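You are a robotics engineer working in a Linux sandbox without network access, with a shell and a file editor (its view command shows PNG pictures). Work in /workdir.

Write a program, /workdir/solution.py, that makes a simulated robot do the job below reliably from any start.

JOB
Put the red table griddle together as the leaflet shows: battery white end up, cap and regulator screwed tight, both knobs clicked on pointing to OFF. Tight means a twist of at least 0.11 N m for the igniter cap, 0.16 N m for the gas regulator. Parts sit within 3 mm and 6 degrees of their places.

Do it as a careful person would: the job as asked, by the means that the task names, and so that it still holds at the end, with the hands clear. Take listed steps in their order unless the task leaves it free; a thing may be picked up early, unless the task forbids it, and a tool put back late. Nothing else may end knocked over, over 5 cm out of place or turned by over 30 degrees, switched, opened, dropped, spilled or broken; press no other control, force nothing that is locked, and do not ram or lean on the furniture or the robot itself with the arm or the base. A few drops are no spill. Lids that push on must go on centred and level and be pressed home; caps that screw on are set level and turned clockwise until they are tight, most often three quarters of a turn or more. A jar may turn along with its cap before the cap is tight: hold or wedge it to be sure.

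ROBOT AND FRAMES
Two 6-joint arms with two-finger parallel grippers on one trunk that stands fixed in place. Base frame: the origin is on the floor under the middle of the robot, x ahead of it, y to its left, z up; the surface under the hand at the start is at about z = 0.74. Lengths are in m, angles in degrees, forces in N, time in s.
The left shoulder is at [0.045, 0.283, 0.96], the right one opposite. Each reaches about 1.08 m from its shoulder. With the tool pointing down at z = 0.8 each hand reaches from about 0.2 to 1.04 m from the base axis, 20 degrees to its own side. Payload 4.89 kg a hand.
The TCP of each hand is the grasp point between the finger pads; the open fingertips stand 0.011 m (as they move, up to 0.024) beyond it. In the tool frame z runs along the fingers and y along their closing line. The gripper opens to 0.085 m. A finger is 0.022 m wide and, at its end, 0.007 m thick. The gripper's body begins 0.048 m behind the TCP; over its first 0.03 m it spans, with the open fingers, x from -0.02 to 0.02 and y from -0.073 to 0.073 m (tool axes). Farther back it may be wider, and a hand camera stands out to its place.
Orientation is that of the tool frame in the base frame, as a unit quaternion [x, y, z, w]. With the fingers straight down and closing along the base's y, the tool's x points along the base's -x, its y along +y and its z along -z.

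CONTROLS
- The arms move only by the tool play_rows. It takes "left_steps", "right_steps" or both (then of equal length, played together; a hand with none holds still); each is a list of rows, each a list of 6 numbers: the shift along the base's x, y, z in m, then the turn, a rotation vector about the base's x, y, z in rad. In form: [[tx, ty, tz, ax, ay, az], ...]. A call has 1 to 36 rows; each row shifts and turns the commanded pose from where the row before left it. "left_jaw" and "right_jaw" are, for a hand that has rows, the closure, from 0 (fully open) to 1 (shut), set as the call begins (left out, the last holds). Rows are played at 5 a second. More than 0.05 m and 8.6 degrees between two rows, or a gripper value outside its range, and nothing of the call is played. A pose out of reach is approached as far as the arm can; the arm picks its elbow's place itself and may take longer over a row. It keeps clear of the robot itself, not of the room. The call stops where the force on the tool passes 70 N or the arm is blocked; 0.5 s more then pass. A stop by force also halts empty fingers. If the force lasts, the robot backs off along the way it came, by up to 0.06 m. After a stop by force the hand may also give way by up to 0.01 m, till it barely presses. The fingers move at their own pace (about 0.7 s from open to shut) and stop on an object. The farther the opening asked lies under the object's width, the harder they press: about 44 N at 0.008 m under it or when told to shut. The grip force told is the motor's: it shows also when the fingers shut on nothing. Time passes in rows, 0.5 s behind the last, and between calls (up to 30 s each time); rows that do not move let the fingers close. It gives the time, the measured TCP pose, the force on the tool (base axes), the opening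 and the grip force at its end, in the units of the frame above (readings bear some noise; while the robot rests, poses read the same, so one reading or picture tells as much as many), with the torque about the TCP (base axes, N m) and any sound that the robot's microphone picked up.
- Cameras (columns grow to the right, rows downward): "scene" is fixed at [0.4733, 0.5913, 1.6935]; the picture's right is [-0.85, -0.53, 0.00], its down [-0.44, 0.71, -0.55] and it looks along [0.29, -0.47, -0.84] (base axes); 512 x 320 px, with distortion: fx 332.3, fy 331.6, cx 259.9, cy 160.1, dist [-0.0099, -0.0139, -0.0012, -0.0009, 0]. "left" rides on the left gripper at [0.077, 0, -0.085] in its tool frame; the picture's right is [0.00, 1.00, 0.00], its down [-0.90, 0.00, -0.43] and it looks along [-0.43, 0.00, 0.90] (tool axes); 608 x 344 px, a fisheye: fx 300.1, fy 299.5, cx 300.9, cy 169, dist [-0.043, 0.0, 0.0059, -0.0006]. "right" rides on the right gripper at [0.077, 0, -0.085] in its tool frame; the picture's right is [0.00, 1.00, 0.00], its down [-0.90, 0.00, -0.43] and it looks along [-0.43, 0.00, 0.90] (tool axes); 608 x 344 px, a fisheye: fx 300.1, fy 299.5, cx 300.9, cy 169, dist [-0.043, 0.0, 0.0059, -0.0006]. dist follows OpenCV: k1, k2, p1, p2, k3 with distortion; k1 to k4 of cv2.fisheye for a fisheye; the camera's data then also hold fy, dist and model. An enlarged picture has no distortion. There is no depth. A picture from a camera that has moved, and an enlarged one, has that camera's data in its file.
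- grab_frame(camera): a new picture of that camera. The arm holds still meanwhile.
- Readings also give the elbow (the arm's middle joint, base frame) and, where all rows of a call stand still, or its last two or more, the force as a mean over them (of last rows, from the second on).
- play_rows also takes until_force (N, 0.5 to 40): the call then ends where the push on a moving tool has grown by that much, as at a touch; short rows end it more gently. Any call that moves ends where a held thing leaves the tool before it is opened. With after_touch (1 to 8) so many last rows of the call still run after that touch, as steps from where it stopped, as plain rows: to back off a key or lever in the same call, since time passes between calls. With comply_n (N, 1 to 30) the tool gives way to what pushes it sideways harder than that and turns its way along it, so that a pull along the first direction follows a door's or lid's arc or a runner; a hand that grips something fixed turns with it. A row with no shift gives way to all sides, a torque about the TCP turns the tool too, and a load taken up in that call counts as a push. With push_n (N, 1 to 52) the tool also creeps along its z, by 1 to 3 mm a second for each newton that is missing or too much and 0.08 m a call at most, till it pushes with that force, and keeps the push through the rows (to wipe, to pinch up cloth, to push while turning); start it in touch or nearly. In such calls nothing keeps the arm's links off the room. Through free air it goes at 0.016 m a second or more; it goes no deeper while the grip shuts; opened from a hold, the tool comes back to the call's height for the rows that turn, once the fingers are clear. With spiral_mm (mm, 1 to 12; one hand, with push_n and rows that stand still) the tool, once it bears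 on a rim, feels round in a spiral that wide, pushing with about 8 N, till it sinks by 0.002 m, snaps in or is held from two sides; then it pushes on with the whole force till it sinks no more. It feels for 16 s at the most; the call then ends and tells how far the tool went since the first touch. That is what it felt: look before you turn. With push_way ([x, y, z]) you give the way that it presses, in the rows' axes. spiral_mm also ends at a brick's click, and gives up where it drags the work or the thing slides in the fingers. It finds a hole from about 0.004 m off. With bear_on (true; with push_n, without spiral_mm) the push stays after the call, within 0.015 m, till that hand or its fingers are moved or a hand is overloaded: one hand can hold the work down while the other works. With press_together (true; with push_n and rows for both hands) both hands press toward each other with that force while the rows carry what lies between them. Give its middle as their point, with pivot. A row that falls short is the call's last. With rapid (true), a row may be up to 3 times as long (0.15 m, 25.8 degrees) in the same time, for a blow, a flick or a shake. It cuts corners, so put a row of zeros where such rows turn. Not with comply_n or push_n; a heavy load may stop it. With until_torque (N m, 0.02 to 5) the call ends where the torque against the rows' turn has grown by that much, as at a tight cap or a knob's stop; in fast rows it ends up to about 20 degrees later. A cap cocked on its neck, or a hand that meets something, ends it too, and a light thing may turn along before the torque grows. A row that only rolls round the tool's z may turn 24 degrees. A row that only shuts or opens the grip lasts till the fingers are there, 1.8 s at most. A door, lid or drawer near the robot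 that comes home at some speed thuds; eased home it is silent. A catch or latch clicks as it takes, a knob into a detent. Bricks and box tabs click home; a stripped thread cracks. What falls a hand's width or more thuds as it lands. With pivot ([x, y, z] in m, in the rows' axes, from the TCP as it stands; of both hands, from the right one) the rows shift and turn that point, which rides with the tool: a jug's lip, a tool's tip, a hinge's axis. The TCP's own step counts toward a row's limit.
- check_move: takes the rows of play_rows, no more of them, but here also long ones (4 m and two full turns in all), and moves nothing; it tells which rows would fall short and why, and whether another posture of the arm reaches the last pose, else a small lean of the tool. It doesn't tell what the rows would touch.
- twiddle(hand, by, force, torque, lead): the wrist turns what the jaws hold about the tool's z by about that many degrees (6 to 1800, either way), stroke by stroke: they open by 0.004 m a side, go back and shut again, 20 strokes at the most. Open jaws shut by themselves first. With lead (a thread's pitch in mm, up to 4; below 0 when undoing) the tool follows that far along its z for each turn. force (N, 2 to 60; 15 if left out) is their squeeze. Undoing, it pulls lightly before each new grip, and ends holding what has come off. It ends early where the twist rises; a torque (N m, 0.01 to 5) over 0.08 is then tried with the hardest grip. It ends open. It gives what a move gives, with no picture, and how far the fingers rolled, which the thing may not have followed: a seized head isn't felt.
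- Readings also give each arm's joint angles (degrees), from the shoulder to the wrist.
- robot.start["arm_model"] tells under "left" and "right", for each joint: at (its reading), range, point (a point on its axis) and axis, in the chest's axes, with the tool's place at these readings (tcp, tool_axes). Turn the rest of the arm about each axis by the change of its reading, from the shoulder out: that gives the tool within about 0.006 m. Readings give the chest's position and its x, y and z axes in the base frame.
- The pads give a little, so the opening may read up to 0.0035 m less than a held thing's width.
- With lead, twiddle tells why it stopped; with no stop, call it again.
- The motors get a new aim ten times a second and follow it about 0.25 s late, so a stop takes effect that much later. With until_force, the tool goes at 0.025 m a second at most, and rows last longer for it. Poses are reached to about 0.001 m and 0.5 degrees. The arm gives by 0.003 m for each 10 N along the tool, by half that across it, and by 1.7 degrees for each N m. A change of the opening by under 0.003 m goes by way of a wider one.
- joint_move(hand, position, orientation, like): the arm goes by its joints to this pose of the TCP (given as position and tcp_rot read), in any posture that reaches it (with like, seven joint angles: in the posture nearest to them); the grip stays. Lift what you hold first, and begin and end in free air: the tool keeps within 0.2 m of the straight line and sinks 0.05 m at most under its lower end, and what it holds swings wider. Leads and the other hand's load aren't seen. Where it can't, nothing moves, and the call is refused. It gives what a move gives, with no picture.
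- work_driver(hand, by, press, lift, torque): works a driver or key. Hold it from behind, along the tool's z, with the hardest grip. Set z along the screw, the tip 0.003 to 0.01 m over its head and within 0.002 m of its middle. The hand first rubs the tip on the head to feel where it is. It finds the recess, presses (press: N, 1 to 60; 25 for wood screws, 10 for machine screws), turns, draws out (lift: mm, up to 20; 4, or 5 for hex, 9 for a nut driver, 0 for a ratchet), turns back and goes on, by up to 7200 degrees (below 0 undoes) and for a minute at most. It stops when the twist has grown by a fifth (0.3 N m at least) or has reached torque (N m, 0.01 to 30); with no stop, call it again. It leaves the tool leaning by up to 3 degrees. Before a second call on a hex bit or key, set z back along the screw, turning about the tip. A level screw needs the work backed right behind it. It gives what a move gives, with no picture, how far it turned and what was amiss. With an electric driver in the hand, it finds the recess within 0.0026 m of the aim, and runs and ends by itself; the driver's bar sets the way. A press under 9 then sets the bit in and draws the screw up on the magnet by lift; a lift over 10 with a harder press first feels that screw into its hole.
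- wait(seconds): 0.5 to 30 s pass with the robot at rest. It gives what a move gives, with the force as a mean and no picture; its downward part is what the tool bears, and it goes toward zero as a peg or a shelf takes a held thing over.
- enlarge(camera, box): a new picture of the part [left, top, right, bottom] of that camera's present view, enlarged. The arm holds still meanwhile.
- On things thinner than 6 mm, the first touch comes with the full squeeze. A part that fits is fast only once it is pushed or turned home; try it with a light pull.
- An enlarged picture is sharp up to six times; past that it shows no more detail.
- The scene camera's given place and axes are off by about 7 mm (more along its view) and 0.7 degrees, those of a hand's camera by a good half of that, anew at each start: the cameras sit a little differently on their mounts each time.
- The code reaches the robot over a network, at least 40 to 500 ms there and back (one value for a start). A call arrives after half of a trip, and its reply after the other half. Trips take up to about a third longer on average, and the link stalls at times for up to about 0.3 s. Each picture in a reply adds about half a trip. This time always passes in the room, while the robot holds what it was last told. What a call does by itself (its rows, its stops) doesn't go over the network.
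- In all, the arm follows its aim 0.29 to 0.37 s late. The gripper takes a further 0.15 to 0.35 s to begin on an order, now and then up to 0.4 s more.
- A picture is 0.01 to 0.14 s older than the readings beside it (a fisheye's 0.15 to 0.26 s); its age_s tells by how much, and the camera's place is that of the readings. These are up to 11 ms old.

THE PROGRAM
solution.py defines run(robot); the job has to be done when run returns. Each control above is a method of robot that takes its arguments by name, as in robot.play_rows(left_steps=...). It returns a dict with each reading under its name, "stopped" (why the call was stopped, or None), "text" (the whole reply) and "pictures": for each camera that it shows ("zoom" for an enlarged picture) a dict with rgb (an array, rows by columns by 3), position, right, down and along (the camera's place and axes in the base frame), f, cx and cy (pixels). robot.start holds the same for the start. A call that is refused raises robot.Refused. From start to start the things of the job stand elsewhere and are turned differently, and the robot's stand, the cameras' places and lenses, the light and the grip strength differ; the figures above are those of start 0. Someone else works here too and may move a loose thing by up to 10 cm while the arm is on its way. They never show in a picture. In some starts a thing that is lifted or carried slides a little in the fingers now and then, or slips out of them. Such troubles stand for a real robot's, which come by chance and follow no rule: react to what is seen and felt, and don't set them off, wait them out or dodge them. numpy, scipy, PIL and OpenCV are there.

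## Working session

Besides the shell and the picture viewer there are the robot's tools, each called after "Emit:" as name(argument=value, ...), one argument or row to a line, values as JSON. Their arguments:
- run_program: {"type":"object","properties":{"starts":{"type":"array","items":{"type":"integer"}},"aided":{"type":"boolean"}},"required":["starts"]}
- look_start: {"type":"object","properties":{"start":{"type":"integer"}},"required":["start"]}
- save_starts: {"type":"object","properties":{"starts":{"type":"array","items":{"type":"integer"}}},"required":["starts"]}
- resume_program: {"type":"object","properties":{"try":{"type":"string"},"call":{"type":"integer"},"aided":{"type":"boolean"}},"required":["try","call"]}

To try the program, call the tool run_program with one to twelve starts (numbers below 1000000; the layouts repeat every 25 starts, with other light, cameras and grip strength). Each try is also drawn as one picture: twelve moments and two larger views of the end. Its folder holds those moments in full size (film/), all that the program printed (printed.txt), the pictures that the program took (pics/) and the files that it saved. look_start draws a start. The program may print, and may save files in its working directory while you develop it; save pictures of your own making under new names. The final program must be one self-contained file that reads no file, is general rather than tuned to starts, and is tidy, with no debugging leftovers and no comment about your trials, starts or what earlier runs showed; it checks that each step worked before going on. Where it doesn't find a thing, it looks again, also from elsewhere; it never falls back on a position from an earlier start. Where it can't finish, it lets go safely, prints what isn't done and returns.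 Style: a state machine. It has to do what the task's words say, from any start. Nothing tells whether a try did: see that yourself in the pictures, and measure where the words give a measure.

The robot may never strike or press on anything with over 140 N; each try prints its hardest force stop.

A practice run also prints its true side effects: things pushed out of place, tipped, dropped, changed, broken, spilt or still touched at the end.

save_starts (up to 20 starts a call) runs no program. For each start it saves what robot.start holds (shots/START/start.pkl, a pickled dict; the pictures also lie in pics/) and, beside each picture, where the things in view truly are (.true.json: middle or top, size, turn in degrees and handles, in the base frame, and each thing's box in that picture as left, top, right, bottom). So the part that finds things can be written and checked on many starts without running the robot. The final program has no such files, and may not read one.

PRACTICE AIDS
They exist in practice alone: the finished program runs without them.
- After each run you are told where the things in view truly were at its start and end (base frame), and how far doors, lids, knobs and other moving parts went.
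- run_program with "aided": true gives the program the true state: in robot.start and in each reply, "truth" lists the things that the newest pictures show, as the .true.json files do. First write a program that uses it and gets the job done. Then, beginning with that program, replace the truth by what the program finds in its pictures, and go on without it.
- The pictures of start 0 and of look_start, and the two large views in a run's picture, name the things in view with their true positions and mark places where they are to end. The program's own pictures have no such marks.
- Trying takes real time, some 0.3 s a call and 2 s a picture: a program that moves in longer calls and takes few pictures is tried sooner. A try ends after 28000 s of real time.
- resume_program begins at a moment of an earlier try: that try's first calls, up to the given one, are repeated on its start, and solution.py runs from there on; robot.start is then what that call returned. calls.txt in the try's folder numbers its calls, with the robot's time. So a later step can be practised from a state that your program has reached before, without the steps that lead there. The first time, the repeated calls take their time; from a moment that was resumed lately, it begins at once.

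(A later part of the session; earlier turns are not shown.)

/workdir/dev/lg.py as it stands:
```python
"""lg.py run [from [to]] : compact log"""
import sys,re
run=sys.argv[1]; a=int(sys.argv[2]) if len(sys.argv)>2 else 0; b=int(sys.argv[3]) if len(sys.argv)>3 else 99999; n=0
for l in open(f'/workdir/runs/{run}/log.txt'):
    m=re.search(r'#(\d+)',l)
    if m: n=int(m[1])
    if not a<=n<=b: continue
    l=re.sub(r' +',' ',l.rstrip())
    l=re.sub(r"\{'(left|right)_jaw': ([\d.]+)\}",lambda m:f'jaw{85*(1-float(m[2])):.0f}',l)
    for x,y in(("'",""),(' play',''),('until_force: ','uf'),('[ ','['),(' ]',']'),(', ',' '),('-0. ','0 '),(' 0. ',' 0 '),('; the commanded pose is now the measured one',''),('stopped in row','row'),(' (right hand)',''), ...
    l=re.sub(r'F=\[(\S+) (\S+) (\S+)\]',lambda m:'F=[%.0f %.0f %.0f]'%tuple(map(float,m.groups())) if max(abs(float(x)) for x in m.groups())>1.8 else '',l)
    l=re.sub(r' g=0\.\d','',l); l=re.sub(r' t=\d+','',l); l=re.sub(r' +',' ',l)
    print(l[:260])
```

View /workdir/pics/v.png

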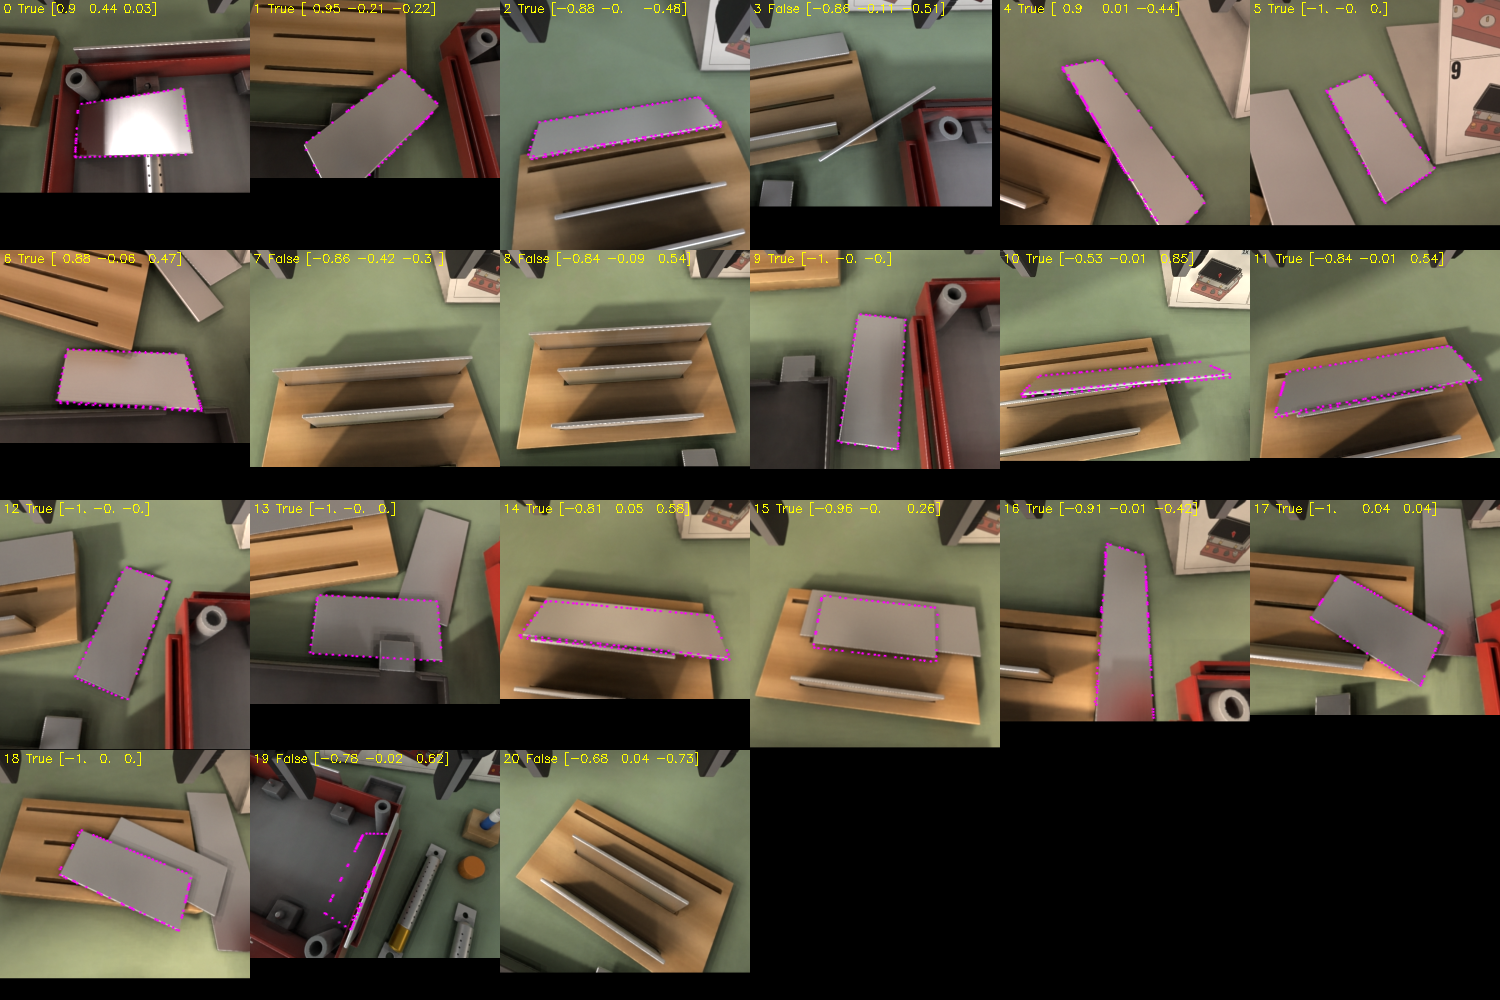

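```bash
cd /workdir/dev; for r in 61 54 51 57; do echo == $r; python lg.py 027_start$r | awk '/^SEAT .*guard/{f=1} /^(CHECK|AIM|CHOOSE|RECOVER)/{f=0} f||/^SKEW/' | cut -c1-170 | head -48; done
```

```text
== 61
SEAT #112 long guard
 #113 l n=1 p=[899.6 117. 897.2] w=2.8 g=32.6
 #114 l n=6 {uf6} p=[900.8 116.8 866.2] w=2.8 g=32.2
 #115 l n=16 {uf2.5} p=[900.3 116.7 837.9] w=2.8 g=31.4
RELEASE #115 long guard
 #116 l n=1 jaw13 p=[900.1 115.7 837.7] w=12.7
 #117 l n=2 p=[900.2 116.8 857.] w=12.7
 #118 l n=1 jaw60 p=[899.5 115.5 884.3] w=60.4
SKEW [1.54 2.24 0.]
SEAT #129 short guard
 #130 l n=1 p=[798.9 -60.6 902.] w=2.8 g=31.4
 #131 l n=7 {uf6} p=[800.5 -61.3 866.4] w=2.8 g=31.8
 #132 l n=1 p=[799.6 -60.9 867.8] w=2.8 g=31.4
 #133 l n=17 {uf2.5} p=[799.3 -60.1 859.7] w=2.8 g=31.8 ["row 7: the force on the tool changed by as much as was asked; the commanded pose now lies on the rows line as fa
 #134 l n=4 {push_n: 2.5 } p=[798.6 -59.5 859.9] F=[0 -0 4] w=2.8 g=31.9
 #135 l n=4 {push_n: 2.5 } p=[798.3 -60.3 860.] w=2.8 g=31.8
 #136 l n=4 {push_n: 2.5 } p=[800.7 -60.4 859.8] F=[-1 -1 2] w=2.8 g=31.9
 #137 l n=4 {push_n: 2.5 } p=[798.7 -59.3 859.7] F=[1 -0 2] w=2.8 g=31.6
 #138 l n=4 {push_n: 2.5 } p=[797.2 -61.2 859.8] w=2.8 g=32.2
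 #139 l n=4 {push_n: 2.5 } p=[801.6 -61. 858.] w=2.8 g=31.8
 #140 l n=4 {push_n: 2.5 } p=[799.8 -59.8 858.] F=[8 -3 1] w=3.2 g=31.5
 #141 l n=4 {push_n: 2.5 } p=[799.8 -60.6 857.8] F=[6 -0 2] w=3.1 g=31.5
 #142 l n=4 {push_n: 2.5 } p=[802.6 -60.8 855.] w=3.1 g=31.3
RETRY #142 short guard
 #143 l n=3 p=[802.7 -61. 878.9] w=3.1 g=31.8
SEAT #144 short guard
 #145 l n=1 p=[801.4 -60.3 878.8] w=3.1 g=32.1
 #146 l n=3 {uf6} p=[801. -60.4 866.7] w=3.1 g=31.6
 #147 l n=1 p=[801.8 -60.8 866.6] w=3.1 g=31.7
 #148 l n=17 {uf2.5} p=[802.1 -60.2 859.9] w=3.1 g=31.5 ["row 6: the force on the tool changed by as much as was asked; the commanded pose now lies on the rows line as fa
 #149 l n=4 {push_n: 2.5 } p=[801.3 -59.6 859.9] F=[2 -1 3] w=3.1 g=31.6
 #150 l n=4 {push_n: 2.5 } p=[800.7 -60.2 859.8] F=[-0 1 3] w=3.1 g=31.3
 #151 l n=4 {push_n: 2.5 } p=[803.8 -60.5 859.8] F=[-0 0 2] w=3.1 g=31.8
 #152 l n=4 {push_n: 2.5 } p=[800.9 -59.3 859.7] w=3.1 g=32.0
 #153 l n=4 {push_n: 2.5 } p=[800.3 -60.7 859.8] w=3.1 g=31.8
 #154 l n=4 {push_n: 2.5 } p=[804. -60.7 859.6] F=[-1 -1 2] w=3.1 g=32.0
 #155 l n=4 {push_n: 2.5 } p=[800.7 -59.4 860.] F=[2 -0 2] w=3.1 g=31.9
 #156 l n=4 {push_n: 2.5 } p=[800.1 -61.2 859.6] w=3.1 g=31.5
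 #157 l n=4 {push_n: 2.5 } p=[805.5 -60.8 859.8] F=[-1 -1 3] w=3.1 g=31.7
RETRY #157 short guard
 #158 l n=2 p=[806.3 -60. 877.3] w=3.1 g=32.1
SEAT #159 short guard
 #160 l n=1 p=[801.7 -60.6 877.5] w=3.1 g=31.2
 #161 l n=3 {uf6} p=[801.7 -60.6 866.] w=3.1 g=31.8
 #162 l n=16 {uf2.5} p=[801.8 -60.8 859.9] w=3.1 g=31.7 ["row 5: the force on the tool changed by as much as was asked; the commanded pose now lies on the rows line as fa
 #163 l n=4 {push_n: 2.5 } p=[801. -60.5 859.7] F=[0 -1 3] w=3.1 g=32.1
 #164 l n=4 {push_n: 2.5 } p=[800.7 -61.3 859.5] F=[0 1 3] w=3.1 g=31.4
 #165 l n=4 {push_n: 2.5 } p=[803.1 -61.4 858.6] w=3.1 g=31.3
== 54
SEAT #80 long guard
 #81 l n=1 p=[882. 164.4 896.5] w=2.7 g=20.8
 #82 l n=7 {uf6} p=[882. 164.7 865.1] w=2.7 g=20.1
 #83 l n=16 {uf2.5} p=[882.6 165.5 836.4] w=2.7 g=21.0 ["row 16: the force on the tool changed by as much as was asked; the commanded pose now lies on the rows line as fa
RELEASE #83 long guard
 #84 l n=1 jaw13 p=[882.3 164.5 836.4] w=12.8
 #85 l n=2 p=[882.7 165.2 855.6] w=12.8
 #86 l n=1 jaw60 p=[882.9 165.5 883.9] w=60.4
SKEW [-0.48 -2.37 0.]
SEAT #96 short guard
 #97 l n=1 p=[801.2 -66.5 901.7] w=3.0 g=20.2
 #98 l n=7 {uf6} p=[801.3 -64.8 867.9] w=3.0 g=19.5
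 #99 l n=1 p=[801.2 -66.5 867.8] w=3.0 g=20.1
 #100 l n=1 p=[801.2 -66.5 868.7] w=3.0 g=20.1
 #101 l n=1 p=[800.5 -65.3 868.7] w=3.0 g=19.6
 #102 l n=1 p=[801.7 -65.4 869.3] w=3.0 g=20.3
 #103 l n=17 {uf2.5} p=[801.3 -65.5 863.4] w=3.0 g=19.7 ["row 5: the force on the tool changed by as much as was asked; the commanded pose now lies on the rows line as fa
 #104 l n=4 {push_n: 2.5 } p=[801.5 -65.7 862.9] F=[1 0 2] w=3.0 g=20.2
 #105 l n=4 {push_n: 2.5 } p=[800.8 -66.7 862.6] w=3.0 g=20.2
 #106 l n=4 {push_n: 2.5 } p=[803.7 -66. 862.4] F=[-1 -0 3] w=3.0 g=20.1
 #107 l n=4 {push_n: 2.5 } p=[800.5 -64.6 862.2] w=3.0 g=20.0
 #108 l n=4 {push_n: 2.5 } p=[799.6 -66.6 861.7] F=[-1 1 3] w=3.2 g=20.2
 #109 l n=4 {push_n: 2.5 } p=[804.2 -66. 861.9] F=[-0 -0 2] w=2.9 g=20.0
 #110 l n=4 {push_n: 2.5 } p=[800.1 -64.9 861.3] w=2.9 g=20.6
 #111 l n=4 {push_n: 2.5 } p=[799.4 -66.8 860.6] F=[-1 -0 3] w=3.1 g=19.8
 #112 l n=4 {push_n: 2.5 } p=[805.7 -66. 860.9] F=[-2 0 3] w=2.6 g=19.9
RETRY #112 short guard
 #113 l n=2 p=[804.7 -65.5 878.6] w=2.6 g=19.8
SEAT #114 short guard
 #115 l n=1 p=[799.7 -65.2 878.8] w=2.6 g=20.2
 #116 l n=3 {uf6} p=[799.5 -66.7 868.7] w=2.6 g=20.1
 #117 l n=17 {uf2.5} p=[800.5 -67.4 860.9] F=[0 2 -0] w=3.4 g=19.9 ["row 7: the force on the tool changed by as much as was asked; the commanded pose now lies on the rows
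 #118 l n=4 {push_n: 2.5 } p=[801. -67.2 860.7] F=[0 1 2] w=3.4 g=19.9
 #119 l n=4 {push_n: 2.5 } p=[800.2 -67.6 860.5] F=[0 1 3] w=3.4 g=19.9
 #120 l n=4 {push_n: 2.5 } p=[802.9 -67.4 860.6] w=3.4 g=20.5
 #121 l n=4 {push_n: 2.5 } p=[799.8 -66.6 860.3] w=3.0 g=19.6
 #122 l n=4 {push_n: 2.5 } p=[799.2 -68. 859.8] F=[0 2 3] w=3.4 g=19.6
 #123 l n=4 {push_n: 2.5 } p=[803.4 -67.7 860.2] F=[-1 1 2] w=3.4 g=20.3
 #124 l n=4 {push_n: 2.5 } p=[799. -66.6 859.7] w=3.0 g=19.8
 #125 l n=4 {push_n: 2.5 } p=[799.1 -68.4 859.3] F=[-2 2 2] w=3.3 g=20.4
 #126 l n=4 {push_n: 2.5 } p=[804.8 -67.1 859.7] F=[-2 0 1] w=3.3 g=20.5
RETRY #126 short guard
 #127 l n=3 p=[804.9 -66.7 879.5] w=2.9 g=20.4
SEAT #128 short guard
 #129 l n=1 p=[799.8 -65.5 878.9] w=2.9 g=20.0
 #130 l n=1 {uf6} p=[799.7 -66.3 875.8] F=[-0 1 -2] w=2.9 g=20.0
 #131 l n=1 p=[799.7 -66.1 875.5] w=2.9 g=19.8
 #132 l n=17 {uf2.5} p=[800.7 -66.2 859.6] w=3.3 g=20.3 ["row 10: the force on the tool changed by as much as was asked; the commanded pose now lies on the rows line as f
== 51
SEAT #102 long guard
 #103 l n=1 p=[900.4 125.8 898.2] w=2.8 g=22.3
 #104 l n=7 {uf6} p=[899.6 125. 866.4] w=2.8 g=21.9
 #105 l n=1 p=[899.8 125.2 866.5] w=2.8 g=21.8
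 #106 l n=1 p=[900.5 125.6 867.4] w=2.8 g=22.8
 #107 l n=17 {uf2.5} p=[900.5 124.9 838.] w=2.8 g=22.3 ["row 17: the force on the tool changed by as much as was asked; the commanded pose now lies on the rows line as fa
RELEASE #107 long guard
 #108 l n=1 jaw13 p=[900.8 124.9 838.2] w=12.9
 #109 l n=2 p=[900.9 125.1 856.5] w=12.9
 #110 l n=1 jaw60 p=[900.8 125. 883.8] w=59.5
SKEW [-0.4 1.13 0.]
SEAT #120 short guard
 #121 l n=1 p=[797.7 -54.3 900.2] w=2.7 g=22.2
 #122 l n=8 {uf6} p=[797.9 -54.3 866.3] w=2.7 g=21.7
 #123 l n=17 {uf2.5} p=[797.8 -54.3 856.6] w=2.7 g=22.0 ["row 7: the force on the tool changed by as much as was asked; the commanded pose now lies on the rows line as fa
 #124 l n=4 {push_n: 2.5 } p=[797.7 -53.4 853.3] F=[1 -2 0] w=2.7 g=22.4
 #125 l n=4 {push_n: 2.5 } p=[797.8 -54. 850.6] F=[2 0 0] w=2.7 g=22.4
 #126 l n=4 {push_n: 2.5 } p=[799.4 -54.5 847.4] w=2.7 g=21.7
 #127 l n=4 {push_n: 2.5 } p=[797.8 -53.7 843.6] w=2.7 g=22.1
RELEASE #127 short guard
 #128 l n=1 jaw13 p=[796.4 -53.5 842.7] w=12.7
 #129 l n=2 p=[796.6 -53.5 857.3] w=12.7
 #130 l n=1 jaw60 p=[797.2 -54.2 884.9] w=59.6
SEAT #151 short guard
 #152 l n=1 p=[808.5 238. 898.] w=3.0 g=21.7
 #153 l n=7 {uf6} p=[808.5 237.7 866.2] w=3.0 g=22.2
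 #154 l n=1 p=[808.8 237.7 867.] w=3.0 g=22.2
 #155 l n=1 p=[808.3 238.6 866.4] w=3.0 g=21.8
 #156 l n=1 p=[808.4 238.3 866.3] w=3.0 g=22.1
 #157 l n=16 {uf2.5} p=[808.9 238.4 837.7] w=3.0 g=21.6 ["row 16: the force on the tool changed by as much as was asked; the commanded pose now lies on the rows line as f
RELEASE #157 short guard
 #158 l n=1 jaw13 p=[809. 238.4 837.8] w=12.8
 #159 l n=2 p=[808.9 238.4 856.1] w=12.8
 #160 l n=1 jaw60 p=[807.7 238.8 884.8] w=60.6
SKEW [0.03 -0.72 0.1]
== 57
SEAT #87 long guard
 #88 l n=1 p=[898.3 126.1 898.6] w=2.7 g=25.3
 #89 l n=7 {uf6} p=[898.2 126.2 863.5] w=2.7 g=25.0
 #90 l n=1 p=[898. 124.8 867.2] w=2.7 g=24.9
 #91 l n=1 p=[897.5 125.7 865.7] w=2.7 g=24.7
 #92 l n=1 p=[897.8 127.1 866.6] w=2.7 g=24.8
 #93 l n=1 p=[898.6 126.1 866.5] w=2.7 g=25.6
 #94 l n=17 {uf2.5} p=[898.8 125.5 837.1] w=2.7 g=25.5 ["row 17: the force on the tool changed by as much as was asked; the commanded pose now lies on the rows line as fa
RELEASE #94 long guard
 #95 l n=1 jaw13 p=[898.8 125.5 837.1] w=12.9
 #96 l n=2 p=[898. 125. 855.1] w=12.9
 #97 l n=1 jaw60 p=[897.6 127.9 883.4] w=59.8
SKEW [-0.19 -1.97 0.]
SEAT #108 short guard
 #109 l n=1 p=[804.4 -51.7 901.4] w=2.9 g=25.0
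 #110 l n=7 {uf6} p=[804.8 -51.4 865.9] w=2.9 g=24.9
 #111 l n=1 p=[804. -53.2 867.8] w=2.9 g=25.1
 #112 l n=1 p=[802.8 -53.7 866.7] w=2.9 g=25.6
 #113 l n=1 p=[803.6 -53.2 867.6] w=2.9 g=24.8
 #114 l n=1 p=[803.2 -52.4 867.2] w=2.9 g=24.8
 #115 l n=17 {uf2.5} p=[802.5 -52.3 857.7] w=2.9 g=24.8 ["row 8: the force on the tool changed by as much as was asked; the commanded pose now lies on the rows line as fa
 #116 l n=4 {push_n: 2.5 } p=[802.5 -51.4 856.8] w=2.9 g=25.1
 #117 l n=4 {push_n: 2.5 } p=[801.8 -52. 853.] w=2.9 g=25.2
 #118 l n=4 {push_n: 2.5 } p=[802.8 -52.3 849.4] F=[-4 0 0] w=2.9 g=25.3
 #119 l n=4 {push_n: 2.5 } p=[802.2 -51.3 847.3] w=2.9 g=25.1
 #120 l n=4 {push_n: 2.5 } p=[801.7 -52.8 843.3] w=2.9 g=25.3
RELEASE #120 short guard
 #121 l n=1 jaw13 p=[801.7 -52.8 843.3] w=12.8
 #122 l n=2 p=[801.6 -52.8 857.6] w=12.8
 #123 l n=1 jaw60 p=[802.5 -52.3 885.9] w=60.4
SKEW [-0.35 1.52 0.]
SEAT #134 short guard
 #135 l n=1 p=[802.9 238. 897.4] w=2.6 g=25.2
 #136 l n=7 {uf6} p=[804.2 236.1 866.8] w=2.6 g=25.3
 #137 l n=1 p=[803.5 238.6 866.3] w=2.6 g=25.3
 #138 l n=1 p=[803.2 237.2 866.2] w=2.6 g=24.9
 #139 l n=1 p=[802.7 238.5 866.2] w=2.6 g=25.1
 #140 l n=1 p=[803.8 238.2 866.9] w=2.6 g=25.1
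 #141 l n=17 {uf2.5} p=[804.2 237.7 838.] w=2.6 g=24.8 ["row 17: the force on the tool changed by as much as was asked; the commanded pose now lies on the rows line as fa
RELEASE #141 short guard
 #142 l n=1 jaw13 p=[804.2 237.7 838.1] w=12.8
 #143 l n=2 p=[804. 237.7 855.9] w=12.8
 #144 l n=1 jaw60 p=[802. 236.4 884.4] w=60.2
```

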